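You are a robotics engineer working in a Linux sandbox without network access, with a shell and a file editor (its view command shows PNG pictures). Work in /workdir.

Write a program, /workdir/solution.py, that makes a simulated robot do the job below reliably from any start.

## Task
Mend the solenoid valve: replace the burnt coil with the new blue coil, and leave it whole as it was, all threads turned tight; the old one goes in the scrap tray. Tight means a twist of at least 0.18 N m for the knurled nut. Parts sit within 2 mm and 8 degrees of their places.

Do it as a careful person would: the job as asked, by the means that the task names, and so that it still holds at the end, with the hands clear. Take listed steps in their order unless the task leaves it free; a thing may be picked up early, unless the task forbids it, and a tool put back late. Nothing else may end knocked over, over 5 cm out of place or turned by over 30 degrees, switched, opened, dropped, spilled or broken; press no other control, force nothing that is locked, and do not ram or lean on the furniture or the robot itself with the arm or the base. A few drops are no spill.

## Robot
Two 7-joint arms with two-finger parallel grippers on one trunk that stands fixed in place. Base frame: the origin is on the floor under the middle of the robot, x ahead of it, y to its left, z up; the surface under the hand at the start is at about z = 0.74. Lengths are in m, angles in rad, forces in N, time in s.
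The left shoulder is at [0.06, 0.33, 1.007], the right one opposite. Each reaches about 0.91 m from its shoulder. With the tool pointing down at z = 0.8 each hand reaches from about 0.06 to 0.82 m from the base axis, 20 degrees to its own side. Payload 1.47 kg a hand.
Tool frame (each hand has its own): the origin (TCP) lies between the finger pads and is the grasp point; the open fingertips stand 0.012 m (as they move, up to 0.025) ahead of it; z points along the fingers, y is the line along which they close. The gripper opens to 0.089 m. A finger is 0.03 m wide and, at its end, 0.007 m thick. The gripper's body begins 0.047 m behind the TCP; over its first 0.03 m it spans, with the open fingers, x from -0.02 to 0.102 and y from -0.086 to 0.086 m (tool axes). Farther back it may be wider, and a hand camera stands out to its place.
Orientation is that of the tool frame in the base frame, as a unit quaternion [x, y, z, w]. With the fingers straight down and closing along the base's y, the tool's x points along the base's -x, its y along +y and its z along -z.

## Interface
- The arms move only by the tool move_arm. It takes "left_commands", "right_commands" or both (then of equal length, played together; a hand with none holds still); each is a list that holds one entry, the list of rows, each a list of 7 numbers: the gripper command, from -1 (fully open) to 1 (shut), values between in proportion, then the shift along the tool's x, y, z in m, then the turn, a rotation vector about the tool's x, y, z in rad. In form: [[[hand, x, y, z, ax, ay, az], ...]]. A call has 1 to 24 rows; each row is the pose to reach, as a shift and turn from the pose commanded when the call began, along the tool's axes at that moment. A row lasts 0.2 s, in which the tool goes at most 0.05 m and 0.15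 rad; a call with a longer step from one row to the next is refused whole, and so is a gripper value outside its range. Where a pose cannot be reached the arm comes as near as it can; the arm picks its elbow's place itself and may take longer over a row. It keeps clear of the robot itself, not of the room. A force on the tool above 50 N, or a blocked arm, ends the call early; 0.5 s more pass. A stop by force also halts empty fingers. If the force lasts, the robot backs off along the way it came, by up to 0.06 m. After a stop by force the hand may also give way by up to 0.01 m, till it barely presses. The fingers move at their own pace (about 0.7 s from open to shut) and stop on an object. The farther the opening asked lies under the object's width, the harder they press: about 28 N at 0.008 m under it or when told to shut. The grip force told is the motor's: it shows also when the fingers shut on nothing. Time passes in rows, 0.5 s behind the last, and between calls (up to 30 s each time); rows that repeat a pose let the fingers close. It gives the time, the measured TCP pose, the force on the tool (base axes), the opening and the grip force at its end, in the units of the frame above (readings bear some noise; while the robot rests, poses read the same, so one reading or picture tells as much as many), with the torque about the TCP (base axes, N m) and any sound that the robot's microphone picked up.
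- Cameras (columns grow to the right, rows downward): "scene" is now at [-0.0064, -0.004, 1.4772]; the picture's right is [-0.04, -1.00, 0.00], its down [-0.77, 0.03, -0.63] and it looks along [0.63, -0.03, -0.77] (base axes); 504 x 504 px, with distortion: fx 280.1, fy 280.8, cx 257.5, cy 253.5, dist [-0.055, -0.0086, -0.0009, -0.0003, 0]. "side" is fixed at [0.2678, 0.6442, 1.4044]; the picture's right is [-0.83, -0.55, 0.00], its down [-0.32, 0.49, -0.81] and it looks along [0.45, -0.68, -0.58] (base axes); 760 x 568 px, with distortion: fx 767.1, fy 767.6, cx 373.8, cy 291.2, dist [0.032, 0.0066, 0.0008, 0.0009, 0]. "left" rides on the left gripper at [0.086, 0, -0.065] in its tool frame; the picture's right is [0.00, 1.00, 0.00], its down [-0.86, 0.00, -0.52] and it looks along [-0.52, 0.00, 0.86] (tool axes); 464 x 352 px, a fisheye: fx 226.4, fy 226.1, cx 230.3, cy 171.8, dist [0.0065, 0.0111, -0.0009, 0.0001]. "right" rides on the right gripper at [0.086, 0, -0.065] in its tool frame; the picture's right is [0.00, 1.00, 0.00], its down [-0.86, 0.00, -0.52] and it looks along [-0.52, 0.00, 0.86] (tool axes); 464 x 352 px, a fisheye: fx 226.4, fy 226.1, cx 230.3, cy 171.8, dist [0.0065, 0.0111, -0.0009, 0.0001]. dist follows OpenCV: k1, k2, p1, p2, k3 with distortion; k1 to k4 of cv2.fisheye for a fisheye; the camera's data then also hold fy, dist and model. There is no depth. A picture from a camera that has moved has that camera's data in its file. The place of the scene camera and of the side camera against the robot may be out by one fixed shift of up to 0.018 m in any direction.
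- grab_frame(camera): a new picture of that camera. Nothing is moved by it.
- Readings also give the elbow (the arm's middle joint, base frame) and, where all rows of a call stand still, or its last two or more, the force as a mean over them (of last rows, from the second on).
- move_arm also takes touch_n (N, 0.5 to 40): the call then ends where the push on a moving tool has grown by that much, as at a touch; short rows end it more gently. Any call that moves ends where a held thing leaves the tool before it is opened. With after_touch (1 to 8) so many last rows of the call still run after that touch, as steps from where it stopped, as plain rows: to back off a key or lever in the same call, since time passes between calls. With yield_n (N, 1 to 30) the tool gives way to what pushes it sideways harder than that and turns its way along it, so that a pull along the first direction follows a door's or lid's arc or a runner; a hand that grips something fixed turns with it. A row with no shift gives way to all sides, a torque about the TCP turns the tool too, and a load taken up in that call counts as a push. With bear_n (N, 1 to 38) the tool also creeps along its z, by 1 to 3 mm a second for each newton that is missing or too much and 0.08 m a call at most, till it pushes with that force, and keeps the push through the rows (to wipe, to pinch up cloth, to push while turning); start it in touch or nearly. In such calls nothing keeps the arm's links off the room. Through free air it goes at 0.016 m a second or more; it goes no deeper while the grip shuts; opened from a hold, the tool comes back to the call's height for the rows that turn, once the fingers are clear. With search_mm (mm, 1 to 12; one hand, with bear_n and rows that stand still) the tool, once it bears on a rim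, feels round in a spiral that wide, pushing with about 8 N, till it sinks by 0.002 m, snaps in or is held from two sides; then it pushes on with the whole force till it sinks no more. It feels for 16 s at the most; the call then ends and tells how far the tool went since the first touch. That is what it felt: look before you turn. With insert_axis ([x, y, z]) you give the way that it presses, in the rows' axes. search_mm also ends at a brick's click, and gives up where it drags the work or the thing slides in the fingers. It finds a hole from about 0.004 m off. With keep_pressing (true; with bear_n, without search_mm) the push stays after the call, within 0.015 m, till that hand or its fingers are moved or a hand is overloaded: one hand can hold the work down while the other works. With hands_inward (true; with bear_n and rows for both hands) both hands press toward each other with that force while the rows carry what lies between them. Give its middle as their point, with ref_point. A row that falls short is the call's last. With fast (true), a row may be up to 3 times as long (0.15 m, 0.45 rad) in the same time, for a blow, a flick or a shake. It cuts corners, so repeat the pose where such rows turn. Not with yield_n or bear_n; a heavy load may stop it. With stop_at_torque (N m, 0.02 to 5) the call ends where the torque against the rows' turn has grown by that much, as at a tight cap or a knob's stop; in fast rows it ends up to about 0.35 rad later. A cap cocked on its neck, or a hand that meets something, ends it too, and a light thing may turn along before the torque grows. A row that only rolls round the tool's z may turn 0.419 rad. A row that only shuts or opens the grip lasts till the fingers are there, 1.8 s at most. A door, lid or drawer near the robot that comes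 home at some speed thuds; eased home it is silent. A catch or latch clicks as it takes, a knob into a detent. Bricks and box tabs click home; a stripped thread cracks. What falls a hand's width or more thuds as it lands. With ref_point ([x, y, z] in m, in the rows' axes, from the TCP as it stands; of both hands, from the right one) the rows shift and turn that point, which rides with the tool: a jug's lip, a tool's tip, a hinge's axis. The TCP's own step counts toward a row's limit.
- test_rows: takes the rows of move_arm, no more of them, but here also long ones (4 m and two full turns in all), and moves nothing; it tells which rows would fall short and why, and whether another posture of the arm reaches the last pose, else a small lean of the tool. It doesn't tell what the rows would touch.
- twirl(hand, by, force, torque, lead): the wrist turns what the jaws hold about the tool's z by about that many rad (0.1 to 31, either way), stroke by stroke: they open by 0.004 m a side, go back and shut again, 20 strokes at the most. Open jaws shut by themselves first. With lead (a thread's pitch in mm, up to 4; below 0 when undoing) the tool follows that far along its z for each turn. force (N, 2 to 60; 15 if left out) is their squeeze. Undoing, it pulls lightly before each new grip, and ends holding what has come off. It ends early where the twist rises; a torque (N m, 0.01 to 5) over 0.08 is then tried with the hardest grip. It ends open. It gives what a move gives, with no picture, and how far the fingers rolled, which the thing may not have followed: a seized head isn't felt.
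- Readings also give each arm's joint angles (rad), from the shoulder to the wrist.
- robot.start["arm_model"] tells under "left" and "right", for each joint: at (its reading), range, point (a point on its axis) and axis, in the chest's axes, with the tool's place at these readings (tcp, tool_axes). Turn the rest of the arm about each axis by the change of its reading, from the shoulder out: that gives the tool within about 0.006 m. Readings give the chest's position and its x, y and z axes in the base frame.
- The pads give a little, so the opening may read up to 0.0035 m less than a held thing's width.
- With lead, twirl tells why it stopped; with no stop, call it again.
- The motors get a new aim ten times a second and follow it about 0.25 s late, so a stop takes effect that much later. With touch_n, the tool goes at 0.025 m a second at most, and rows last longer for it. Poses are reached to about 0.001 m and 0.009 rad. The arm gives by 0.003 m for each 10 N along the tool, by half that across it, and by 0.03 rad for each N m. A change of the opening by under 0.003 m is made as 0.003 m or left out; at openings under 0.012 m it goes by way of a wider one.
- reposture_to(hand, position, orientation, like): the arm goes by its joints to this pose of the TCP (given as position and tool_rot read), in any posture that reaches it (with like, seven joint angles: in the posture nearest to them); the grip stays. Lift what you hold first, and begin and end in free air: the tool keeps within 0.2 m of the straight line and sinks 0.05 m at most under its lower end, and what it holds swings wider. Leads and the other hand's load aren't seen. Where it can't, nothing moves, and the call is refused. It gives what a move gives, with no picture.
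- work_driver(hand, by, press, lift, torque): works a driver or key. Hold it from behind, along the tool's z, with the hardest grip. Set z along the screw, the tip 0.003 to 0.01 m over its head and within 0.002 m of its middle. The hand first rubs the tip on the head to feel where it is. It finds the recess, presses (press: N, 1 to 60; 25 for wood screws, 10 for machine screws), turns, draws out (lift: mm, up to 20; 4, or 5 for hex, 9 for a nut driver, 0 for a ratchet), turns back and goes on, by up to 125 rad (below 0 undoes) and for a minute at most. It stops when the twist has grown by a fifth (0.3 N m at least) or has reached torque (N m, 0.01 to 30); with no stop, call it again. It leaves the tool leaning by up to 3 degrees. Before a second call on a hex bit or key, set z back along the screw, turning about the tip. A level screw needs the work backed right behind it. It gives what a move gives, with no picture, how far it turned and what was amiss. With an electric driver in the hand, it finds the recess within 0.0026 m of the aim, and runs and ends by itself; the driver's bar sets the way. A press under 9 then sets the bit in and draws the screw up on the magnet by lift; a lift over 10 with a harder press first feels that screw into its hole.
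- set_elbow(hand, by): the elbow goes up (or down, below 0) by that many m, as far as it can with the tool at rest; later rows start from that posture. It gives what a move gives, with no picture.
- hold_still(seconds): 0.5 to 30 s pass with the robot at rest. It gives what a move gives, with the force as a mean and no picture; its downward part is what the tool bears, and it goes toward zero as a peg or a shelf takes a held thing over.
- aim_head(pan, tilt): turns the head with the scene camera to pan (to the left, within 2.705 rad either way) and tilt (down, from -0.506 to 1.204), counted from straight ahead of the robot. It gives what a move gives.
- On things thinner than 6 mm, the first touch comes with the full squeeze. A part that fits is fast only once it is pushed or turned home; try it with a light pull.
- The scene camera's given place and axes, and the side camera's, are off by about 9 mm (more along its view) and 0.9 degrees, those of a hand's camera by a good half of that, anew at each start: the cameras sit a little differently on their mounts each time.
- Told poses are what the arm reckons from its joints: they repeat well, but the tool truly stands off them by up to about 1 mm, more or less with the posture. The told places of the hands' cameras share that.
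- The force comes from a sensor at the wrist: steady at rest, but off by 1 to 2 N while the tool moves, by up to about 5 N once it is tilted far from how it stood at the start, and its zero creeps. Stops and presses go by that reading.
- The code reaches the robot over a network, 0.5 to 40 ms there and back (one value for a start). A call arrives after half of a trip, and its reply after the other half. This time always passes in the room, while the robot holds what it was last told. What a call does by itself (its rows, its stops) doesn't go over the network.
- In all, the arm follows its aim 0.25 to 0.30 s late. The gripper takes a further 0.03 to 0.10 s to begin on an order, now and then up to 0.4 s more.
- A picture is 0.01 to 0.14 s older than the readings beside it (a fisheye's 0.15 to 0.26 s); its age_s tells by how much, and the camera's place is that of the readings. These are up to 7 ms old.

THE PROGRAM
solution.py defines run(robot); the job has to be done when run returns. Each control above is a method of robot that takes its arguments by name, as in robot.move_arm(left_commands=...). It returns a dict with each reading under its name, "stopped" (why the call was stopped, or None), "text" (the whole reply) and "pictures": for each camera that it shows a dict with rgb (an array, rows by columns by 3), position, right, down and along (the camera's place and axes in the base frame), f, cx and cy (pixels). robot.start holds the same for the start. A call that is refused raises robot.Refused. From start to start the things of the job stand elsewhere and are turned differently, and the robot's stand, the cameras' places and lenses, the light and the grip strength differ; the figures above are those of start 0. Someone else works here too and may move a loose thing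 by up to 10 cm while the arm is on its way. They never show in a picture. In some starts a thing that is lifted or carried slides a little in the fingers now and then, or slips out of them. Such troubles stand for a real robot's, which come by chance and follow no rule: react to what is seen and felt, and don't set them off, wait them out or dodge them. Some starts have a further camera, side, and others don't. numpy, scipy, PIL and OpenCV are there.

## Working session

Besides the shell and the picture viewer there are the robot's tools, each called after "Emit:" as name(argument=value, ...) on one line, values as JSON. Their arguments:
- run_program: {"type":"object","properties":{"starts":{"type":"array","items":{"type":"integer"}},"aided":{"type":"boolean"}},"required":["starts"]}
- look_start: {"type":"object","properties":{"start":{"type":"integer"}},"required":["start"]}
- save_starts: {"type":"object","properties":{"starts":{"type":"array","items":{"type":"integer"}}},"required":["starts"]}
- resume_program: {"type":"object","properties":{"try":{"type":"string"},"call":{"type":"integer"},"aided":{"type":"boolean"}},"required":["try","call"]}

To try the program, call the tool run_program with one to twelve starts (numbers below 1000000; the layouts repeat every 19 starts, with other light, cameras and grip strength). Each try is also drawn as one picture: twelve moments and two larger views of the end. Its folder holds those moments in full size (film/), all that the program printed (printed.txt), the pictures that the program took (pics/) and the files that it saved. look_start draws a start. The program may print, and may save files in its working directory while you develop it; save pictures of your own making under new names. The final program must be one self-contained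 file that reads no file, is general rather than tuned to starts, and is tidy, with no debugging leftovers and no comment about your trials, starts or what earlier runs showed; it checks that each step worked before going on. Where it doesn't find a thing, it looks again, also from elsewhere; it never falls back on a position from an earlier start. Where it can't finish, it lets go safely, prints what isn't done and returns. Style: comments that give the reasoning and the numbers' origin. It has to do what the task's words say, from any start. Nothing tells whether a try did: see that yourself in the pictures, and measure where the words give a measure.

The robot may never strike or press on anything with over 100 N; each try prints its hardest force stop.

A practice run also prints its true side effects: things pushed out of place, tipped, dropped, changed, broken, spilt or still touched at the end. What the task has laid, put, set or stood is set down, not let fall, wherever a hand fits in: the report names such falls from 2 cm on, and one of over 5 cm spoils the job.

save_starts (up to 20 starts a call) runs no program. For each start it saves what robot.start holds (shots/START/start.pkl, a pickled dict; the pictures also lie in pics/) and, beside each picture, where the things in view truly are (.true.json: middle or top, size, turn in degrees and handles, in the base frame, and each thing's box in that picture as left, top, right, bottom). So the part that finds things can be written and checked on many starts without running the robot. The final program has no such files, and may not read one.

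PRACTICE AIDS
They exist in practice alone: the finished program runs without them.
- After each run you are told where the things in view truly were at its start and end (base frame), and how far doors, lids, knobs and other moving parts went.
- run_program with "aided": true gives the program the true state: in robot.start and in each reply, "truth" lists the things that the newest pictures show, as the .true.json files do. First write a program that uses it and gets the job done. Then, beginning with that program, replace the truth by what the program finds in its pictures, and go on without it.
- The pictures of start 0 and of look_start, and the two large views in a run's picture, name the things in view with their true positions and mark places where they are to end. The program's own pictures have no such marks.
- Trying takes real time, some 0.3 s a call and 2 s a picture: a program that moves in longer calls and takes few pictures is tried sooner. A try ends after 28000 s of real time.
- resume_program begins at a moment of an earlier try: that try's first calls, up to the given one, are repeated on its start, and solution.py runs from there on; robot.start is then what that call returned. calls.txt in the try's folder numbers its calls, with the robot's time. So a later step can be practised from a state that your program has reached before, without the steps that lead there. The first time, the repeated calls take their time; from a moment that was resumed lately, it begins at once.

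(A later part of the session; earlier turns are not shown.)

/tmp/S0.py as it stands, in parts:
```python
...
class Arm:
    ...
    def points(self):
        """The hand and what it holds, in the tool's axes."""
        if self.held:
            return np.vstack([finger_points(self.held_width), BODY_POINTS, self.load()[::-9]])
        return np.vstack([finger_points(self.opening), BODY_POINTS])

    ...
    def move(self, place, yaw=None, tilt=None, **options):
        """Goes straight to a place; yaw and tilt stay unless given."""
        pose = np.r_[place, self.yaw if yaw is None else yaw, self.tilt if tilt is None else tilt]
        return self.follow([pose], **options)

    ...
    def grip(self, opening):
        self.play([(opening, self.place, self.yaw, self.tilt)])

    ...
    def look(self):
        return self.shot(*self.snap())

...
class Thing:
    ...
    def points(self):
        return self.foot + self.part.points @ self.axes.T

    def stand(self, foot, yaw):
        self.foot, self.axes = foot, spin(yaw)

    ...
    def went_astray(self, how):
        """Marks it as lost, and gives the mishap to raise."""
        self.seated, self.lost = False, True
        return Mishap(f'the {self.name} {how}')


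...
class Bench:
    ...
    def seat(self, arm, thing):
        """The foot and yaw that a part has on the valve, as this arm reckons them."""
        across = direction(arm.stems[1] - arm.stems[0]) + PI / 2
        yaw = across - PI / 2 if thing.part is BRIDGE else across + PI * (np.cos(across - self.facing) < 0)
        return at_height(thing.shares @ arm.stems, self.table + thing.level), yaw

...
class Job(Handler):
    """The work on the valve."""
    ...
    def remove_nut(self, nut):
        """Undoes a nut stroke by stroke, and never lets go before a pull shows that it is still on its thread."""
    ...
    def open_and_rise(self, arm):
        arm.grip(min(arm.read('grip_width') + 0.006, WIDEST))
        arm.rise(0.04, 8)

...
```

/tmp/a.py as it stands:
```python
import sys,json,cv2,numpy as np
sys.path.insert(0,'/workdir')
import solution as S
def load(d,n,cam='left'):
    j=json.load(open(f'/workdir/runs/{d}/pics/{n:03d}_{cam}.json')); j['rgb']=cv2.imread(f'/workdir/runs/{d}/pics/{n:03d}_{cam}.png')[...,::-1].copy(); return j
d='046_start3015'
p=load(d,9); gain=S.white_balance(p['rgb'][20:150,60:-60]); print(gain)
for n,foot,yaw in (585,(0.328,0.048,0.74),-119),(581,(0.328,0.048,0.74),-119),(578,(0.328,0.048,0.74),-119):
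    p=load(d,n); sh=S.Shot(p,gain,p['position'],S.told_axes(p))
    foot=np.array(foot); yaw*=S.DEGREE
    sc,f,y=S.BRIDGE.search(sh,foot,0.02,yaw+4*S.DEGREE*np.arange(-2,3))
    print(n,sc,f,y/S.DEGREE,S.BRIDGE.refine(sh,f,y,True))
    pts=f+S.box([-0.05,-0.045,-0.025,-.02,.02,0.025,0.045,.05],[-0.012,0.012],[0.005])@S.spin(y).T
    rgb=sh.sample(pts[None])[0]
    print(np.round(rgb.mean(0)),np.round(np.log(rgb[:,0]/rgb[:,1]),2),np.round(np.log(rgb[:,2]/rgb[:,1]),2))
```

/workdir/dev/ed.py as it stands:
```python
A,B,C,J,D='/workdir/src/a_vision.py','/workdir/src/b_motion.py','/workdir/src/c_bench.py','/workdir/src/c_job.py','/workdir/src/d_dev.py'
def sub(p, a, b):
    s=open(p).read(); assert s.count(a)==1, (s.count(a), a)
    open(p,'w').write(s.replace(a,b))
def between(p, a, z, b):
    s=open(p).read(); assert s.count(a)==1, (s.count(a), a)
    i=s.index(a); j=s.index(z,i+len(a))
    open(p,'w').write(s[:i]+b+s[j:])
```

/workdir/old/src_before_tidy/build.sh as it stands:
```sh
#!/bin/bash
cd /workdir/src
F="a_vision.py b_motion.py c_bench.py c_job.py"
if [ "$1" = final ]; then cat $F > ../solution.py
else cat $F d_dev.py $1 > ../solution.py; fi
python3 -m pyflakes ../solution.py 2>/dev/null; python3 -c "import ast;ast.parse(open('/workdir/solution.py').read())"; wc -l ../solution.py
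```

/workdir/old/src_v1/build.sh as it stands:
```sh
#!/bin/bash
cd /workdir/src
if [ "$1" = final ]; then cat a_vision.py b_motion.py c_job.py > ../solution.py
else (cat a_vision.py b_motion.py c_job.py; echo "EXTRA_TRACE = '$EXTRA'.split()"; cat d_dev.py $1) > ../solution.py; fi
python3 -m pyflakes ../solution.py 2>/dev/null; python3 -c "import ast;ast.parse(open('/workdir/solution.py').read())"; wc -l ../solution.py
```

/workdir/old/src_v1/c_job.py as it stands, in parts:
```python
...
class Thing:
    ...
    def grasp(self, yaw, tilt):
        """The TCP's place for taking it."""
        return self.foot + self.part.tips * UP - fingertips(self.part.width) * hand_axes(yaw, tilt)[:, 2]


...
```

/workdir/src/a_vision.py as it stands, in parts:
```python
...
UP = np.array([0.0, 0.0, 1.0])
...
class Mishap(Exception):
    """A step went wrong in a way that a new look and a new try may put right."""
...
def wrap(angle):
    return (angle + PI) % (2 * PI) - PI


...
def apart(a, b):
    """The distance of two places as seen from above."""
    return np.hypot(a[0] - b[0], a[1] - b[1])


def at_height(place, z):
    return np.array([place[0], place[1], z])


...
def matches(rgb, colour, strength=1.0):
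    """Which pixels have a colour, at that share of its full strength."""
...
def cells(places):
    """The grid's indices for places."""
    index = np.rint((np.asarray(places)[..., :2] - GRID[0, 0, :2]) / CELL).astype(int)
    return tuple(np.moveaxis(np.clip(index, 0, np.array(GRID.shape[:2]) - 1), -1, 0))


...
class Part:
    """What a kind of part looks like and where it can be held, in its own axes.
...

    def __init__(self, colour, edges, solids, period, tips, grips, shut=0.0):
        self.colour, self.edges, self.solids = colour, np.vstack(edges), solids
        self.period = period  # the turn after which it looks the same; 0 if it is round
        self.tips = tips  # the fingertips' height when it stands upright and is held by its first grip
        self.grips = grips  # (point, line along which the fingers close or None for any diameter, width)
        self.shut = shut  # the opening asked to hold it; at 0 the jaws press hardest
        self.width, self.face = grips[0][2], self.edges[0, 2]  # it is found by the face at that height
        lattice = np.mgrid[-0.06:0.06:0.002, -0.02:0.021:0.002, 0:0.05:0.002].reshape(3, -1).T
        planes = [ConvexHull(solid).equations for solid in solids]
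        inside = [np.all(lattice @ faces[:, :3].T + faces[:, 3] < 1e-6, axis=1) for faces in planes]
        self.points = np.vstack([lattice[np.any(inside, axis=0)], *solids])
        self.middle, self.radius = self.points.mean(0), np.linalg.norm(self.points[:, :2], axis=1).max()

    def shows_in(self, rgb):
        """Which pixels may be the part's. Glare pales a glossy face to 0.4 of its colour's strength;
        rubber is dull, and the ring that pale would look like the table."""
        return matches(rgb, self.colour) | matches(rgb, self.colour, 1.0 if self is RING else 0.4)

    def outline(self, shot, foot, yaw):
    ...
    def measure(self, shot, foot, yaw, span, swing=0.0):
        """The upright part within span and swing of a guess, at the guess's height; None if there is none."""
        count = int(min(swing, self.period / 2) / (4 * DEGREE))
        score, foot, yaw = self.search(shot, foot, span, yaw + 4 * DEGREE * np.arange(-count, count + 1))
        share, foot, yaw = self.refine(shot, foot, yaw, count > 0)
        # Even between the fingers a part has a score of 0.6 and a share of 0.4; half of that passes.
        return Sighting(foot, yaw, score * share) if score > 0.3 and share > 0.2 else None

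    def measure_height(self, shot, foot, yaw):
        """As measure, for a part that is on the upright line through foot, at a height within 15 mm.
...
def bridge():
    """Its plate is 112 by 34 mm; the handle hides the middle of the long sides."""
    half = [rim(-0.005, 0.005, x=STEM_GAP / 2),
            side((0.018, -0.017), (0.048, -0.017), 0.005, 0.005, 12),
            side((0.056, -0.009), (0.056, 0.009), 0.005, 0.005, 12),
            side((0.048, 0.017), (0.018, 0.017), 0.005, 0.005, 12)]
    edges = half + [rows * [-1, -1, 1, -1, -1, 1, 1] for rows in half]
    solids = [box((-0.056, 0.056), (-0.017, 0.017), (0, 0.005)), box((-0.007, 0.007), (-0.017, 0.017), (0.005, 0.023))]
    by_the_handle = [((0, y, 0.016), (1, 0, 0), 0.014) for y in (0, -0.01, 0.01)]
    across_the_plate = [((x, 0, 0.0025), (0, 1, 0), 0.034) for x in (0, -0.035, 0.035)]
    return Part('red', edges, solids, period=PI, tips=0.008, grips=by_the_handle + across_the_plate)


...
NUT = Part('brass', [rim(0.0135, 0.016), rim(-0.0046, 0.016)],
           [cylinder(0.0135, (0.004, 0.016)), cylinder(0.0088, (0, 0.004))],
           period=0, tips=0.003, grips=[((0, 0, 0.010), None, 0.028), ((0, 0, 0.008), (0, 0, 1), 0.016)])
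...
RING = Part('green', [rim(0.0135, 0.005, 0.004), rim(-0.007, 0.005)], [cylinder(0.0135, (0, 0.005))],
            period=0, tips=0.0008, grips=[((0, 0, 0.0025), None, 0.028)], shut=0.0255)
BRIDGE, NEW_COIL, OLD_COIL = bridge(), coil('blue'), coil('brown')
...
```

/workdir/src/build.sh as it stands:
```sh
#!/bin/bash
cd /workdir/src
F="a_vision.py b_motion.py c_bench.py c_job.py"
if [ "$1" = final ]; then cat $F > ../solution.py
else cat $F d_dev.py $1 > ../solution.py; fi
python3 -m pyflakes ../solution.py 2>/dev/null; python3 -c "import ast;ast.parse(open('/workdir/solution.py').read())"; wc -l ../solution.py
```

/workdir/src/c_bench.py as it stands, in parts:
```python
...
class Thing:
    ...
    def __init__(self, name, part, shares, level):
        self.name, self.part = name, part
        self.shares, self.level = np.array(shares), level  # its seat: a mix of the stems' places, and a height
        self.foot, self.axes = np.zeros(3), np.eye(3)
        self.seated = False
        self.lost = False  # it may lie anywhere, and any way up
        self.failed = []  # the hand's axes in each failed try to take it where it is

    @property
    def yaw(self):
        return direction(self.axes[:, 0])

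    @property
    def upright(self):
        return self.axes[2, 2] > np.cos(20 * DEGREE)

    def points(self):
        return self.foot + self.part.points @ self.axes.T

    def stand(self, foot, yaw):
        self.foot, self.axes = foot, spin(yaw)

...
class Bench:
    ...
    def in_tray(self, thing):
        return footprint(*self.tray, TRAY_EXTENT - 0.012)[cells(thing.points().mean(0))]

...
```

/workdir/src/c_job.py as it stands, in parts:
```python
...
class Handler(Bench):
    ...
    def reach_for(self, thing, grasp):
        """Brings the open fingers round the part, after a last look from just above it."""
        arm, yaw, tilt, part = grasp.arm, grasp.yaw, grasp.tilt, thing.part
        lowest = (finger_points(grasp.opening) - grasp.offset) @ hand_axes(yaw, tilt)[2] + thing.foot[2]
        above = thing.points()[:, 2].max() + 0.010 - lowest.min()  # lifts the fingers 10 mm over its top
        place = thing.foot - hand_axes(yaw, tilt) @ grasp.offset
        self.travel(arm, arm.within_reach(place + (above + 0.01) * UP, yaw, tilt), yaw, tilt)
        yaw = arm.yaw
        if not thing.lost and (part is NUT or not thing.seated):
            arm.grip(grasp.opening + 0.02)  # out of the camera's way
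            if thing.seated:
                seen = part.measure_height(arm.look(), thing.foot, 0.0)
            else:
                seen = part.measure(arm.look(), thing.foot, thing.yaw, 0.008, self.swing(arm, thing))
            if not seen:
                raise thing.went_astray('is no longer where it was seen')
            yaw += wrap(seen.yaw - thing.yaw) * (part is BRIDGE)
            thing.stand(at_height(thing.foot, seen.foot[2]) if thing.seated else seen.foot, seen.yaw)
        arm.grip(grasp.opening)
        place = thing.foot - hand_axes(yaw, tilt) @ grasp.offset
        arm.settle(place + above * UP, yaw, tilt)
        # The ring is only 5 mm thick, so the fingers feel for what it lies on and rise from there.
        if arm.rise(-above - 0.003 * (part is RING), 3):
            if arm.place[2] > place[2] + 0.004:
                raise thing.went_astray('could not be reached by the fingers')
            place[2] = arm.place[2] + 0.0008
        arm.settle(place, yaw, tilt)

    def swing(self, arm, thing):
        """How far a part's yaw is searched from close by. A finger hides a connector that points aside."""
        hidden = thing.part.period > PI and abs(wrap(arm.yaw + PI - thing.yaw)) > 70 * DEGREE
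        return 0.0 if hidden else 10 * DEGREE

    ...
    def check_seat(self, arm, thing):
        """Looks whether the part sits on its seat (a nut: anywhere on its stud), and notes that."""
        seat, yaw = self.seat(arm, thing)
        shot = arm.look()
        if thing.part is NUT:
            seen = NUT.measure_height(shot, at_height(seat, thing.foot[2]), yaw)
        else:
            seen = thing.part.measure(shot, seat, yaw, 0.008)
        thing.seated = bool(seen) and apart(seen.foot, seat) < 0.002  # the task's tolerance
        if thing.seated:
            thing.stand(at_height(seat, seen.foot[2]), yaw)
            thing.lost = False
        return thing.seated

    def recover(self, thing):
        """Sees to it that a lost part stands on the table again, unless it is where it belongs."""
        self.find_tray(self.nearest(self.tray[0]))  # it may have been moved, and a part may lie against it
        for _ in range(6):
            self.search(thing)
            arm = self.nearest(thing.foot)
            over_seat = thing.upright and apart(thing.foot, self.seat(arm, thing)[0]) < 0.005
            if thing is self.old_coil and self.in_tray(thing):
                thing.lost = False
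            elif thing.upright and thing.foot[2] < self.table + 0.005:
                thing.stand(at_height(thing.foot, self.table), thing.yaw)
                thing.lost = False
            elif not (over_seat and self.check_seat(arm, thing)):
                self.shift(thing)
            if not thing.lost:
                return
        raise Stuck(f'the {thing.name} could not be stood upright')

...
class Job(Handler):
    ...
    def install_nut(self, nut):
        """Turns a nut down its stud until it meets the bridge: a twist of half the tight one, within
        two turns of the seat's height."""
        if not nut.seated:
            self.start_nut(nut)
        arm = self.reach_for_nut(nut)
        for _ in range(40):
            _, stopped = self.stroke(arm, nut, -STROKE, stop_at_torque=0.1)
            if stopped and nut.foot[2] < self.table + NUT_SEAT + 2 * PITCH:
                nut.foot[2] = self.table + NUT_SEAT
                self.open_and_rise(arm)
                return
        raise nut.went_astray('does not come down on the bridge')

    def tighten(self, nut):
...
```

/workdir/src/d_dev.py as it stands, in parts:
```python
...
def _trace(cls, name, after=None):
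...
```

View /tmp/s1.png

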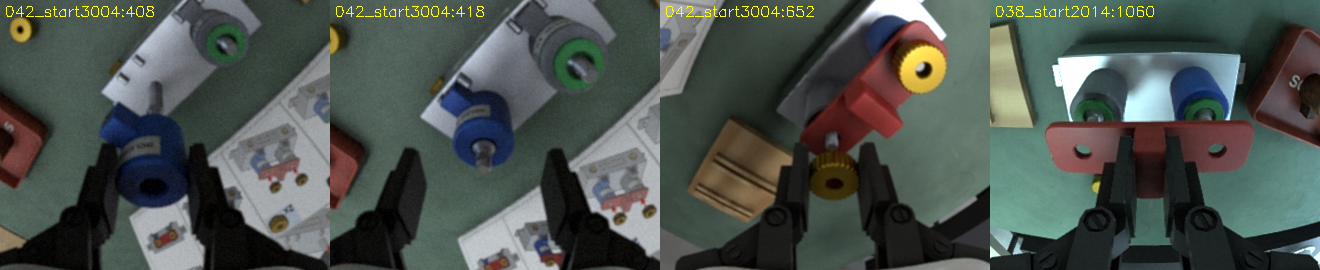

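```bash
cd /workdir; cat > /tmp/e.py <<'E'
from ed import *
sub(A,'''        """Which pixels may be the part's. Glare pales a glossy face to 0.4 of its colour's strength;
        rubber is dull, and the ring that pale would look like the table."""
        return matches(rgb, self.colour) | matches(rgb, self.colour, 1.0 if self is RING else 0.4)
''','''        """Which pixels may be the part's, in glare or out of it."""
        return matches(rgb, self.colour) | matches(rgb, self.colour, self.palest)
''')
sub(A,"period, tips, grips, shut=0.0):","period, tips, grips, shut=0.0, palest=1.0):")
sub(A,'''        self.width, self.face = grips''','''        self.palest = palest  # the share of its colour's strength that is left in glare
        self.width, self.face = grips''')
sub(A,'''    """Its plate is 112 by 34 mm; the handle hides the middle of the long sides."""''',
'''    """Its plate is 112 by 34 mm; the handle hides the middle of the long sides. It is glossy: seen
    against the light, its log(red / green) falls to 0.2, which is 0.4 of the least for red."""''')
sub(A,"grips=by_the_handle + across_the_plate)","grips=by_the_handle + across_the_plate, palest=0.4)")
sub(C,'''        self.failed = []  # the hand's axes in each failed try to take it where it is
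''','''        self.failed = []  # the hand's axes in each failed try to take it where it is
        self.unseen = 0  # how many close looks in a row have not shown it
''')
sub(J,'''        yaw = arm.yaw
        if not thing.lost and (part is NUT or not thing.seated):
            arm.grip(grasp.opening + 0.02)  # out of the camera's way
            if thing.seated:
                seen = part.measure_height(arm.look(), thing.foot, 0.0)
            else:
                seen = part.measure(arm.look(), thing.foot, thing.yaw, 0.008, self.swing(arm, thing))
            if not seen:
                raise thing.went_astray('is no longer where it was seen')
            yaw += wrap(seen.yaw - thing.yaw) * (part is BRIDGE)
            thing.stand(at_height(thing.foot, seen.foot[2]) if thing.seated else seen.foot, seen.yaw)
        arm.grip(grasp.opening)
''','''        yaw, planned = arm.yaw, thing.yaw
        if not thing.lost and (part is NUT or not thing.seated):
            arm.grip(grasp.opening + 0.02)  # out of the camera's way
            self.look_closely(arm, thing)
            yaw += wrap(thing.yaw - planned) * (part is BRIDGE)
        arm.grip(grasp.opening)
''')
sub(J,'''    def swing(self, arm, thing):''','''    def look_closely(self, arm, thing):
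        """Measures an upright part from between the fingers; of a nut on its stud, only the height.

        If it is not there, it is searched for from other sides. Where those have found it twice and
        this view still does not, the view is at fault: then their place stands, and the fingers feel for it.
        """
        if thing.seated:
            seen = thing.part.measure_height(arm.look(), thing.foot, 0.0)
        else:
            seen = thing.part.measure(arm.look(), thing.foot, thing.yaw, 0.008, self.swing(arm, thing))
        thing.unseen = 0 if seen else thing.unseen + 1
        if seen:
            thing.stand(at_height(thing.foot, seen.foot[2]) if thing.seated else seen.foot, seen.yaw)
        elif thing.unseen <= 2:
            raise thing.went_astray('is no longer where it was seen')

    def swing(self, arm, thing):''')
E
PYTHONPATH=dev python3 /tmp/e.py; src/build.sh final; python3 dev/lint.py | grep -v "self$"; python3 /tmp/a.py | grep "^5"; cat dev/stale.py
cat > dev/blind.py <<'E'


# every close look, and every look in the fingers on the table, shows nothing
_m2 = Part.measure
def _blind(self, shot, *a, **k):
    names = [f.name for f in traceback.extract_stack()]
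    if 'look_closely' in names or ('take' in names and 'reach_for' not in names):
        return None
    return _m2(self, shot, *a, **k)
Part.measure = _blind
E
src/build.sh ../dev/blind.py
```

```text
1637 ../solution.py
long []
585 0.84372044 [0.324 0.05  0.74 ] -119.0 (np.float64(0.4566183559677204), array([0.32299367, 0.04927842, 0.74      ]), np.float64(-2.0756906682101754))
581 0.9307573 [0.328 0.047 0.74 ] -119.0 (np.float64(0.5710984959594188), array([0.32764234, 0.04698993, 0.74      ]), np.float64(-2.0768547299225677))
578 0.89347714 [0.33  0.048 0.74 ] -119.0 (np.float64(0.5816152968185159), array([0.32977598, 0.04834479, 0.74      ]), np.float64(-2.0711772870977194))

# dev only: the tray is believed to be 4 to 10 cm from where it is; ends after the scrap step
_rng = np.random.default_rng()
_steps = Job.steps
def _stale(self):
    def spoil():
        for _ in range(100):
            shift = _rng.uniform(0.04, 0.10) * heading(_rng.uniform(0, 2 * PI))
            tray, self.tray = self.tray, None
            clear = not (self.heights() * footprint(tray[0] + shift, tray[1], TRAY_EXTENT)).any()
            self.tray = tray
            if clear: break
        print('belief shifted in the tray\'s axes by', np.round(shift @ spin(tray[1]), 3))
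        self.tray = tray[0] + shift, tray[1]
    s = _steps(self)
    return s[:7] + [('spoil', spoil)] + s[7:8]
Job.steps = _stale
1810 ../solution.py
```

Emit:
run_program(starts=[2036,2037,2038], aided=true)

```text
start 2036: the program ran to its end; ended at 1696 s after 1209 calls; force stops 0; side effects: none; picture: runs/047_start2036/film.png
truly, at the start (base frame, m): grey coil middle [0.57, 0.101, 0.801], turned -90.0 degrees; blue coil middle [0.447, 0.031, 0.761], turned 175.0 degrees; clamp bridge middle [0.577, 0.065, 0.838], turned -90.0 degrees; knurled nut middle [0.577, 0.101, 0.84], turned -90.0 degrees; knurled nut middle [0.577, 0.029, 0.84], turned -90.0 degrees; burnt coil middle [0.57, 0.029, 0.801], turned -90.0 degrees; scrap tray inside top [0.58, -0.215, 0.744], turned -97.0 degrees; ribbed parts board middle [0.577, 0.295, 0.75], turned -90.0 degrees; scrap tray middle [0.58, -0.215, 0.755], turned -97.0 degrees
truly, at the end (base frame, m): grey coil middle [0.57, 0.101, 0.801], turned -90.0 degrees; blue coil middle [0.571, 0.029, 0.801], turned -90.0 degrees; clamp bridge middle [0.577, 0.066, 0.838], turned -90.0 degrees; knurled nut middle [0.577, 0.101, 0.84], turned 37.0 degrees; knurled nut middle [0.577, 0.029, 0.84], turned -24.0 degrees; burnt coil middle [0.575, -0.214, 0.765], turned -105.0 degrees; scrap tray inside top [0.58, -0.215, 0.744], turned -97.0 degrees; ribbed parts board middle [0.577, 0.295, 0.75], turned -90.0 degrees; scrap tray middle [0.58, -0.215, 0.755], turned -97.0 degrees
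Trying again: the nut is no longer where it was seen.
Trying again: the nut is no longer where it was seen.
Trying again: the nut is no longer where it was seen.
Trying again: the nut is no longer where it was seen.
Trying again: the new coil is no longer where it was seen.
Trying again: the new coil is no longer where it was seen.
Trying again: the seal ring is no longer where it was seen.
Trying again: the seal ring is no longer where it was seen.
Trying again: the bridge is no longer where it was seen.
Trying again: the bridge is no longer where it was seen.
The valve is mended.

start 2037: the program ran to its end; ended at 859 s after 578 calls; force stops 0; side effects: none; picture: runs/047_start2037/film.png
truly, at the start (base frame, m): grey coil middle [0.62, 0.201, 0.801], turned -90.0 degrees; blue coil middle [0.728, 0.176, 0.761], turned 154.0 degrees; clamp bridge middle [0.627, 0.165, 0.838], turned -90.0 degrees; knurled nut middle [0.627, 0.201, 0.84], turned -90.0 degrees; knurled nut middle [0.627, 0.129, 0.84], turned -90.0 degrees; burnt coil middle [0.62, 0.129, 0.801], turned -90.0 degrees; scrap tray inside top [0.547, -0.047, 0.744], turned -64.0 degrees; scrap tray middle [0.547, -0.047, 0.755], turned -64.0 degrees; ribbed parts board middle [0.627, 0.395, 0.75], turned -90.0 degrees
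truly, at the end (base frame, m): grey coil middle [0.62, 0.201, 0.801], turned -90.0 degrees; blue coil middle [0.728, 0.176, 0.761], turned 154.0 degrees; clamp bridge middle [0.627, 0.165, 0.838], turned -90.0 degrees; knurled nut middle [0.627, 0.201, 0.84], turned -90.0 degrees; knurled nut middle [0.627, 0.129, 0.84], turned -93.0 degrees; burnt coil middle [0.62, 0.129, 0.801], turned -90.0 degrees; scrap tray inside top [0.547, -0.047, 0.744], turned -64.0 degrees; ribbed parts board middle [0.627, 0.395, 0.75], turned -90.0 degrees; scrap tray middle [0.547, -0.047, 0.755], turned -64.0 degrees
Trying again: the nut is no longer where it was seen.
Trying again: the nut does not come free.
Trying again: the nut does not come free.
Trying again: the nut slipped out of the fingers.
Trying again: the nut does not come free.
Trying again: the nut does not come free.
Trying again: the nut slipped out of the fingers.
Trying again: the nut does not come free.
Trying again: the nut does not come free.
Trying again: the nut does not come free.
Trying again: the nut was missed by the fingers.
Trying again: the nut does not come free.
Stopped, because the nut does not come free. Not done: take off the first nut; take off the second nut; take off the bridge; take off the seal ring; put the burnt coil in the scrap tray; fit the new coil; fit the seal ring; fit the bridge; screw on the first nut; screw on the second nut; tighten the first nut; tighten the second nut.

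start 2038: the program ran to its end; ended at 855 s after 583 calls; force stops 0; side effects: none; picture: runs/047_start2038/film.png
truly, at the start (base frame, m): grey coil middle [0.62, 0.201, 0.801], turned -90.0 degrees; blue coil middle [0.595, -0.007, 0.761], turned -45.0 degrees; clamp bridge middle [0.627, 0.165, 0.838], turned -90.0 degrees; knurled nut middle [0.627, 0.201, 0.84], turned -90.0 degrees; knurled nut middle [0.627, 0.129, 0.84], turned -90.0 degrees; burnt coil middle [0.62, 0.129, 0.801], turned -90.0 degrees; scrap tray inside top [0.429, -0.004, 0.744], turned 30.0 degrees; scrap tray middle [0.429, -0.004, 0.755], turned 30.0 degrees
truly, at the end (base frame, m): grey coil middle [0.62, 0.201, 0.801], turned -90.0 degrees; blue coil middle [0.595, -0.007, 0.761], turned -45.0 degrees; clamp bridge middle [0.627, 0.165, 0.838], turned -90.0 degrees; knurled nut middle [0.627, 0.201, 0.84], turned -90.0 degrees; knurled nut middle [0.627, 0.129, 0.84], turned -92.0 degrees; burnt coil middle [0.62, 0.129, 0.801], turned -90.0 degrees; scrap tray inside top [0.429, -0.004, 0.744], turned 30.0 degrees; ribbed parts board middle [0.627, 0.395, 0.75], turned -90.0 degrees
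Trying again: the nut is no longer where it was seen.
Trying again: the nut does not come free.
Trying again: the nut does not come free.
Trying again: the nut does not come free.
Trying again: the nut does not come free.
Trying again: the nut slipped out of the fingers.
Trying again: the nut does not come free.
Trying again: the nut does not come free.
Trying again: the nut does not come free.
Trying again: the nut does not come free.
Trying again: the nut does not come free.
Trying again: the nut was missed by the fingers.
Stopped, because the nut was missed by the fingers. Not done: take off the first nut; take off the second nut; take off the bridge; take off the seal ring; put the burnt coil in the scrap tray; fit the new coil; fit the seal ring; fit the bridge; screw on the first nut; screw on the second nut; tighten the first nut; tighten the second nut.
```

```bash
cd /workdir; for s in 2037 2038; do grep -E "STEP|pose|FOUND|SEAT|!!|shift|m brass" runs/047_start$s/dev.txt | sed -n 4,32p | cut -c1-210; echo; done; grep -E "pose brass|FOUND nut|SEAT nut" runs/047_start2036/dev.txt | cut -c1-210
```

```text
STEP 3 at call 71
  !! Mishap the nut is no longer where it was seen
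  pose brass pic 108 [0.6276 0.1301 0.8442] -> 0.85 [0.6243 0.121  0.8445] up [0.2867 0.958  0.    ] 1.1s
  ->  FOUND nut [0.6243 0.121  0.8445] yaw 163 lean 90 ERR [-2.7 -8.  12.5] dyaw -107 TRUE [0.627, 0.129, 0.84] tilt 0
 [108 t147] shift nut
   !! Mishap the nut does not come free
  pose brass pic 154 [0.6271 0.1301 0.8449] -> 0.86 [0.6228 0.1216 0.8443] up [0.4474 0.8943 0.    ] 1.0s
  ->  FOUND nut [0.6228 0.1216 0.8443] yaw 153 lean 90 ERR [-4.2 -7.4 12.3] dyaw -117 TRUE [0.627, 0.129, 0.84] tilt 0
 [154 t215] shift nut
   !! Mishap the nut does not come free
  pose brass pic 201 [0.627  0.1301 0.8449] -> 0.85 [0.6234 0.1214 0.8452] up [0.3545 0.9351 0.    ] 1.1s
  ->  FOUND nut [0.6234 0.1214 0.8452] yaw 159 lean 90 ERR [-3.6 -7.6 13.2] dyaw -111 TRUE [0.627, 0.129, 0.84] tilt 0
 [201 t290] shift nut
    STOP 215 stopped in row 1 (left hand): the held thing left the tool; the commanded pose is now the measured one [0.6287, 0.1318, 0.8771]
    !! Mishap the nut slipped out of the fingers
  pose brass pic 248 [0.6269 0.1302 0.8452] -> 0.85 [0.624  0.121  0.8445] up [0.3224 0.9466 0.    ] 1.0s
  ->  FOUND nut [0.624  0.121  0.8445] yaw 161 lean 90 ERR [-3.  -8.  12.5] dyaw -109 TRUE [0.627, 0.129, 0.84] tilt 0
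 [248 t360] shift nut
   !! Mishap the nut does not come free
  pose brass pic 293 [0.6267 0.1299 0.8447] -> 0.86 [0.6237 0.121  0.8445] up [0.3516 0.9362 0.    ] 1.0s
  ->  FOUND nut [0.6237 0.121  0.8445] yaw 159 lean 90 ERR [-3.3 -8.  12.5] dyaw -111 TRUE [0.627, 0.129, 0.84] tilt 0
 [293 t424] shift nut
   !! Mishap the nut does not come free
  pose brass pic 339 [0.627  0.1301 0.8451] -> 0.85 [0.6236 0.1214 0.8447] up [0.3775 0.926  0.    ] 1.0s
  ->  FOUND nut [0.6236 0.1214 0.8447] yaw 158 lean 90 ERR [-3.4 -7.6 12.7] dyaw -112 TRUE [0.627, 0.129, 0.84] tilt 0
 [339 t490] shift nut
    !! Mishap the nut slipped out of the fingers
  pose brass pic 383 [0.6272 0.1299 0.844 ] -> 0.85 [0.6233 0.1218 0.8445] up [0.4152 0.9098 0.    ] 1.0s
  ->  FOUND nut [0.6233 0.1218 0.8445] yaw 155 lean 90 ERR [-3.7 -7.2 12.5] dyaw -112 TRUE [0.627, 0.129, 0.84] tilt 0

STEP 3 at call 71
  !! Mishap the nut is no longer where it was seen
  pose brass pic 110 [0.6266 0.1291 0.8439] -> 0.85 [0.6232 0.1204 0.8438] up [0.3565 0.9343 0.    ] 1.1s
  ->  FOUND nut [0.6232 0.1204 0.8438] yaw 159 lean 90 ERR [-3.8 -8.6 11.8] dyaw -111 TRUE [0.627, 0.129, 0.84] tilt 0
 [110 t154] shift nut
   !! Mishap the nut does not come free
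  pose brass pic 152 [0.6265 0.129  0.8439] -> 0.85 [0.6229 0.1206 0.8435] up [0.4034 0.915  0.    ] 1.0s
  ->  FOUND nut [0.6229 0.1206 0.8435] yaw 156 lean 90 ERR [-4.1 -8.4 11.5] dyaw -114 TRUE [0.627, 0.129, 0.84] tilt 0
 [152 t216] shift nut
   !! Mishap the nut does not come free
  pose brass pic 199 [0.627  0.1292 0.8436] -> 0.86 [0.6234 0.12   0.8436] up [0.3354 0.9421 0.    ] 1.0s
  ->  FOUND nut [0.6234 0.12   0.8436] yaw 160 lean 90 ERR [-3.6 -9.  11.6] dyaw -110 TRUE [0.627, 0.129, 0.84] tilt 0
 [199 t288] shift nut
   !! Mishap the nut does not come free
  pose brass pic 245 [0.6266 0.129  0.8431] -> 0.85 [0.6227 0.1205 0.8433] up [0.4181 0.9084 0.    ] 1.0s
  ->  FOUND nut [0.6227 0.1205 0.8433] yaw 155 lean 90 ERR [-4.3 -8.5 11.3] dyaw -115 TRUE [0.627, 0.129, 0.84] tilt 0
 [245 t352] shift nut
   !! Mishap the nut does not come free
  pose brass pic 291 [0.6269 0.1292 0.8435] -> 0.85 [0.6232 0.1204 0.8437] up [0.4034 0.915  0.    ] 0.9s
  ->  FOUND nut [0.6232 0.1204 0.8437] yaw 156 lean 90 ERR [-3.8 -8.6 11.7] dyaw -114 TRUE [0.627, 0.129, 0.84] tilt 0
 [291 t421] shift nut
    STOP 304 stopped in row 1 (left hand): the held thing left the tool; the commanded pose is now the measured one [0.6337, 0.1449, 0.8819]
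    !! Mishap the nut slipped out of the fingers
  pose brass pic 337 [0.6272 0.1294 0.8436] -> 0.85 [0.6224 0.1204 0.8435] up [0.4127 0.9108 0.    ] 1.0s
  ->  FOUND nut [0.6224 0.1204 0.8435] yaw 156 lean 90 ERR [-4.6 -8.6 11.5] dyaw -113 TRUE [0.627, 0.129, 0.84] tilt 0
 [337 t488] shift nut
   !! Mishap the nut does not come free
  pose brass pic 383 [0.6269 0.1291 0.8438] -> 0.85 [0.6229 0.1204 0.8437] up [0.4031 0.9152 0.    ] 1.0s
  ->  FOUND nut [0.6229 0.1204 0.8437] yaw 156 lean 90 ERR [-4.1 -8.6 11.7] dyaw -113 TRUE [0.627, 0.129, 0.84] tilt 0

  pose brass pic 105 [0.5768 0.0292 0.8432] -> 0.85 [0.577 0.03  0.833] up [0. 0. 1.] 1.1s
  ->  FOUND nut [0.577 0.03  0.833] yaw 1 lean 0 ERR [0. 1. 1.] dyaw 91 TRUE [0.577, 0.029, 0.84] tilt 0
  -> True SEAT nut [0.577  0.029  0.8317] yaw -180 lean 0 ERR [ 0.   0.  -0.3] dyaw -90 TRUE [0.577, 0.029, 0.84] tilt 0
  pose brass pic 144 [0.5769 0.0293 0.8437] -> 0.87 [0.5772 0.03   0.8324] up [0. 0. 1.] 1.1s
  ->  FOUND nut [0.5772 0.03   0.8324] yaw 38 lean 0 ERR [0.2 1.  0.4] dyaw 128 TRUE [0.577, 0.029, 0.84] tilt 0
  -> True SEAT nut [0.577  0.029  0.8311] yaw -180 lean 0 ERR [ 0.   0.  -0.9] dyaw -90 TRUE [0.577, 0.029, 0.84] tilt 0
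  pose brass pic 311 [0.5771 0.101  0.8435] -> 0.87 [0.5769 0.1005 0.8336] up [0. 0. 1.] 1.0s
  ->  FOUND nut [0.5769 0.1005 0.8336] yaw 19 lean 0 ERR [-0.1 -0.5  1.6] dyaw 109 TRUE [0.577, 0.101, 0.84] tilt 0
  -> True SEAT nut [0.5768 0.101  0.8322] yaw -180 lean 0 ERR [-0.2 -0.   0.2] dyaw -90 TRUE [0.577, 0.101, 0.84] tilt 0
  pose brass pic 350 [0.5773 0.1007 0.8432] -> 0.88 [0.5769 0.1004 0.8537] up [ 0. -0. -1.] 1.0s
  ->  FOUND nut [0.5769 0.1004 0.8337] yaw 3 lean 0 ERR [-0.1 -0.6  1.7] dyaw 93 TRUE [0.577, 0.101, 0.84] tilt 0
  -> True SEAT nut [0.5768 0.101  0.832 ] yaw -180 lean 0 ERR [-0.2 -0.  -0. ] dyaw -90 TRUE [0.577, 0.101, 0.84] tilt 0
```

```bash
cd /workdir; cat > /tmp/e.py <<'E'
from ed import *
sub(J,'''            over_seat = thing.upright and apart(thing.foot, self.seat(arm, thing)[0]) < 0.005
''','''            # On its stem a part is half hidden and may seem to lie any way up, so only its middle counts.
            over_seat = apart(thing.middle, self.seat(arm, thing)[0]) < 0.005
''')
sub(J,"at_height(seat, thing.foot[2]), yaw)\n        else:","at_height(seat, thing.middle[2] - NUT.middle[2]), yaw)\n        else:")
sub(C,'''    @property
    def upright(self):''','''    @property
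    def middle(self):
        return self.foot + self.axes @ self.part.middle

    @property
    def upright(self):''')
sub(C,"[cells(thing.points().mean(0))]","[cells(thing.middle)]")
sub(J,'''        raise nut.went_astray('does not come down on the bridge')
''','''        self.open_and_rise(arm)
        self.remove_nut(nut)  # so that the next try starts it afresh
        raise Mishap('the nut does not come down on the bridge')
''')
E
PYTHONPATH=dev python3 /tmp/e.py; src/build.sh final; python3 dev/lint.py | grep -v "self$"; grep -n "\.middle" src/c_*.py | cut -c1-150;  src/build.sh ../dev/blind.py
```

```text
1644 ../solution.py
long []
src/c_bench.py:30:        return self.foot + self.axes @ self.part.middle
src/c_bench.py:73:        self.middle = self.facing = None  # the valve's place, and the way that its connectors point
src/c_bench.py:209:        self.middle = at_height(arm.stems.mean(0), self.table)
src/c_bench.py:212:            self.scene_shift = at_height(self.middle - seen.mean(0), 0)
src/c_bench.py:289:        mounting = 0.012 * footprint(self.middle, self.facing, (0.015, 0.105))
src/c_bench.py:290:        body = BODY_TOP * footprint(self.middle + 0.005 * heading(self.facing), self.facing, (0.036, 0.08))
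src/c_bench.py:324:        return footprint(*self.tray, TRAY_EXTENT - 0.012)[cells(thing.middle)]
src/c_job.py:138:        near_studs = apart(thing.foot, self.middle) < STEM_GAP / 2 + thing.part.radius
src/c_job.py:204:        wanted = self.middle - 0.17 * heading(arm.bearing(self.middle)) if near is None else near
src/c_job.py:254:            seen = NUT.measure_height(shot, at_height(seat, thing.middle[2] - NUT.middle[2]), yaw)
src/c_job.py:270:            over_seat = apart(thing.middle, self.seat(arm, thing)[0]) < 0.005
1817 ../solution.py
```

Emit:
run_program(starts=[2037,2038,2039,2040], aided=true)

```text
start 2037: the program ran to its end; ended at 1726 s after 1214 calls; force stops 0; side effects: none; picture: runs/048_start2037/film.png
truly, at the start (base frame, m): grey coil middle [0.62, 0.201, 0.801], turned -90.0 degrees; blue coil middle [0.728, 0.176, 0.761], turned 154.0 degrees; clamp bridge middle [0.627, 0.165, 0.838], turned -90.0 degrees; knurled nut middle [0.627, 0.201, 0.84], turned -90.0 degrees; knurled nut middle [0.627, 0.129, 0.84], turned -90.0 degrees; burnt coil middle [0.62, 0.129, 0.801], turned -90.0 degrees; scrap tray inside top [0.547, -0.047, 0.744], turned -64.0 degrees; scrap tray middle [0.547, -0.047, 0.755], turned -64.0 degrees; ribbed parts board middle [0.627, 0.395, 0.75], turned -90.0 degrees
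truly, at the end (base frame, m): grey coil middle [0.62, 0.201, 0.801], turned -90.0 degrees; blue coil middle [0.62, 0.129, 0.801], turned -92.0 degrees; clamp bridge middle [0.627, 0.165, 0.838], turned -90.0 degrees; knurled nut middle [0.627, 0.201, 0.84], turned -50.0 degrees; knurled nut middle [0.627, 0.129, 0.84], turned -30.0 degrees; burnt coil middle [0.544, -0.044, 0.765], turned -120.0 degrees; scrap tray inside top [0.547, -0.047, 0.744], turned -64.0 degrees; ribbed parts board middle [0.627, 0.395, 0.75], turned -90.0 degrees; scrap tray middle [0.547, -0.047, 0.755], turned -64.0 degrees
Trying again: the nut is no longer where it was seen.
Trying again: the nut is no longer where it was seen.
Trying again: the nut is no longer where it was seen.
Trying again: the nut is no longer where it was seen.
Trying again: the new coil is no longer where it was seen.
Trying again: the new coil is no longer where it was seen.
Trying again: the seal ring is no longer where it was seen.
Trying again: the seal ring is no longer where it was seen.
Trying again: the bridge is no longer where it was seen.
Trying again: the bridge is no longer where it was seen.
The valve is mended.

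start 2038: the program ran to its end; ended at 1693 s after 1212 calls; force stops 0; side effects: none; picture: runs/048_start2038/film.png
truly, at the start (base frame, m): grey coil middle [0.62, 0.201, 0.801], turned -90.0 degrees; blue coil middle [0.595, -0.007, 0.761], turned -45.0 degrees; clamp bridge middle [0.627, 0.165, 0.838], turned -90.0 degrees; knurled nut middle [0.627, 0.201, 0.84], turned -90.0 degrees; knurled nut middle [0.627, 0.129, 0.84], turned -90.0 degrees; burnt coil middle [0.62, 0.129, 0.801], turned -90.0 degrees; scrap tray inside top [0.429, -0.004, 0.744], turned 30.0 degrees; scrap tray middle [0.429, -0.004, 0.755], turned 30.0 degrees
truly, at the end (base frame, m): grey coil middle [0.62, 0.201, 0.801], turned -90.0 degrees; blue coil middle [0.62, 0.129, 0.801], turned -90.0 degrees; clamp bridge middle [0.627, 0.165, 0.838], turned -89.0 degrees; knurled nut middle [0.627, 0.201, 0.84], turned -47.0 degrees; knurled nut middle [0.627, 0.129, 0.84], turned -34.0 degrees; burnt coil middle [0.427, -0.002, 0.765], turned -120.0 degrees; scrap tray inside top [0.429, -0.004, 0.744], turned 30.0 degrees; ribbed parts board middle [0.627, 0.395, 0.75], turned -90.0 degrees
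Trying again: the nut is no longer where it was seen.
Trying again: the nut is no longer where it was seen.
Trying again: the nut is no longer where it was seen.
Trying again: the nut is no longer where it was seen.
Trying again: the new coil is no longer where it was seen.
Trying again: the new coil is no longer where it was seen.
Trying again: the seal ring is no longer where it was seen.
Trying again: the seal ring is no longer where it was seen.
Trying again: the bridge is no longer where it was seen.
Trying again: the bridge is no longer where it was seen.
The valve is mended.

start 2039: the program ran to its end; ended at 1724 s after 1235 calls; force stops 0; side effects: none; picture: runs/048_start2039/film.png
truly, at the start (base frame, m): grey coil middle [0.67, 0.251, 0.801], turned -90.0 degrees; blue coil middle [0.765, 0.158, 0.761], turned 64.0 degrees; clamp bridge middle [0.677, 0.215, 0.838], turned -90.0 degrees; knurled nut middle [0.677, 0.251, 0.84], turned -90.0 degrees; knurled nut middle [0.677, 0.179, 0.84], turned -90.0 degrees; burnt coil middle [0.67, 0.179, 0.801], turned -90.0 degrees; scrap tray inside top [0.619, -0.003, 0.744], turned -88.0 degrees; scrap tray middle [0.619, -0.003, 0.755], turned -88.0 degrees
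truly, at the end (base frame, m): grey coil middle [0.67, 0.251, 0.801], turned -90.0 degrees; blue coil middle [0.67, 0.179, 0.801], turned -92.0 degrees; clamp bridge middle [0.677, 0.215, 0.838], turned -90.0 degrees; knurled nut middle [0.677, 0.251, 0.84], turned -55.0 degrees; knurled nut middle [0.677, 0.179, 0.84], turned -29.0 degrees; burnt coil middle [0.614, -0.002, 0.765], turned -105.0 degrees; scrap tray inside top [0.619, -0.003, 0.744], turned -88.0 degrees; ribbed parts board middle [0.677, 0.445, 0.75], turned -90.0 degrees
Trying again: the nut is no longer where it was seen.
Trying again: the nut is no longer where it was seen.
Trying again: the nut is no longer where it was seen.
Trying again: the nut is no longer where it was seen.
Trying again: the new coil is no longer where it was seen.
Trying again: the new coil is no longer where it was seen.
Trying again: the seal ring is no longer where it was seen.
Trying again: the seal ring is no longer where it was seen.
Trying again: the bridge is no longer where it was seen.
Trying again: the bridge is no longer where it was seen.
The valve is mended.

start 2040: the program ran to its end; ended at 1819 s after 1295 calls; force stops 0; side effects: none; picture: runs/048_start2040/film.png
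truly, at the start (base frame, m): grey coil middle [0.57, 0.201, 0.801], turned -90.0 degrees; blue coil middle [0.492, 0.072, 0.761], turned 110.0 degrees; clamp bridge middle [0.577, 0.165, 0.838], turned -90.0 degrees; knurled nut middle [0.577, 0.201, 0.84], turned -90.0 degrees; knurled nut middle [0.577, 0.129, 0.84], turned -90.0 degrees; burnt coil middle [0.57, 0.129, 0.801], turned -90.0 degrees; scrap tray inside top [0.527, -0.166, 0.744], turned -86.0 degrees; scrap tray middle [0.527, -0.166, 0.755], turned -86.0 degrees; ribbed parts board middle [0.577, 0.395, 0.75], turned -90.0 degrees
truly, at the end (base frame, m): grey coil middle [0.57, 0.201, 0.801], turned -90.0 degrees; blue coil middle [0.571, 0.129, 0.801], turned -90.0 degrees; clamp bridge middle [0.578, 0.165, 0.838], turned -90.0 degrees; knurled nut middle [0.577, 0.201, 0.84], turned -49.0 degrees; knurled nut middle [0.577, 0.129, 0.84], turned 55.0 degrees; burnt coil middle [0.525, -0.165, 0.765], turned -120.0 degrees; scrap tray inside top [0.527, -0.166, 0.744], turned -86.0 degrees; ribbed parts board middle [0.577, 0.395, 0.75], turned -90.0 degrees; scrap tray middle [0.527, -0.166, 0.755], turned -86.0 degrees; valve leaflet middle [0.791, 0.276, 0.873], turned -90.0 degrees
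Trying again: the nut is no longer where it was seen.
Trying again: the nut is no longer where it was seen.
Trying again: the nut is no longer where it was seen.
Trying again: the nut is no longer where it was seen.
Trying again: the new coil is no longer where it was seen.
Trying again: the new coil is no longer where it was seen.
Trying again: the seal ring is no longer where it was seen.
Trying again: the seal ring is no longer where it was seen.
Trying again: the seal ring slipped out of the fingers.
Trying again: the bridge is no longer where it was seen.
Trying again: the bridge is no longer where it was seen.
The valve is mended.
```

```bash
cd /workdir; grep -rh -o '"name": "valve leaflet"[^}]*' shots/ 2>/dev/null | head -3; grep -E "STOP|TEXT|!!" runs/048_start2040/dev.txt | cut -c1-200 | tail -12
cat > dev/loose.py <<'E'


# the first seat check of each part fails; the first nut is left loose on its stud, once
_seen_once, _loose = set(), dict(left=1)
_check = Job.check_seat
def _chk(self, arm, thing):
    if thing.name not in _seen_once and thing.part is not NUT:
        _seen_once.add(thing.name); return False
    return _check(self, arm, thing)
Job.check_seat = _chk
_turn, _off = Job.turn_held, Job.comes_off
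def _in_start(): return _loose['left'] and any(f.name == 'start_nut' for f in traceback.extract_stack())
def _th(self, arm, by, rows, **k):
    return None if _in_start() else _turn(self, arm, by, rows, **k)
def _co(self, arm, force):
    if _in_start():
        _loose['left'] -= 1; arm.move(arm.place + 0.003 * UP); return False
    return _off(self, arm, force)
Job.turn_held, Job.comes_off = _th, _co
_trace(Job, 'reach_for_nut')
E
src/build.sh ../dev/loose.py
```

```text
  !! Mishap the nut is no longer where it was seen
    !! Mishap the new coil is no longer where it was seen
    !! Mishap the new coil is no longer where it was seen
    !! Mishap the seal ring is no longer where it was seen
    !! Mishap the seal ring is no longer where it was seen
  STOP 761 stopped in row 9 (left hand): the held thing left the tool; the commanded pose is now the measured one [0.5599, 0.1482, 0.8815]
  TEXT 761 heard: thud
  !! Mishap the seal ring slipped out of the fingers
    !! Mishap the bridge is no longer where it was seen
    !! Mishap the bridge is no longer where it was seen
 STOP 1091 stopped in row 10 (left hand): the torque grew by the amount asked; the commanded pose is now the measured one [0.577, 0.1288, 0.859]
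 STOP 1219 stopped in row 10 (left hand): the torque grew by the amount asked; the commanded pose is now the measured one [0.5773, 0.2014, 0.8594]
1827 ../solution.py
```

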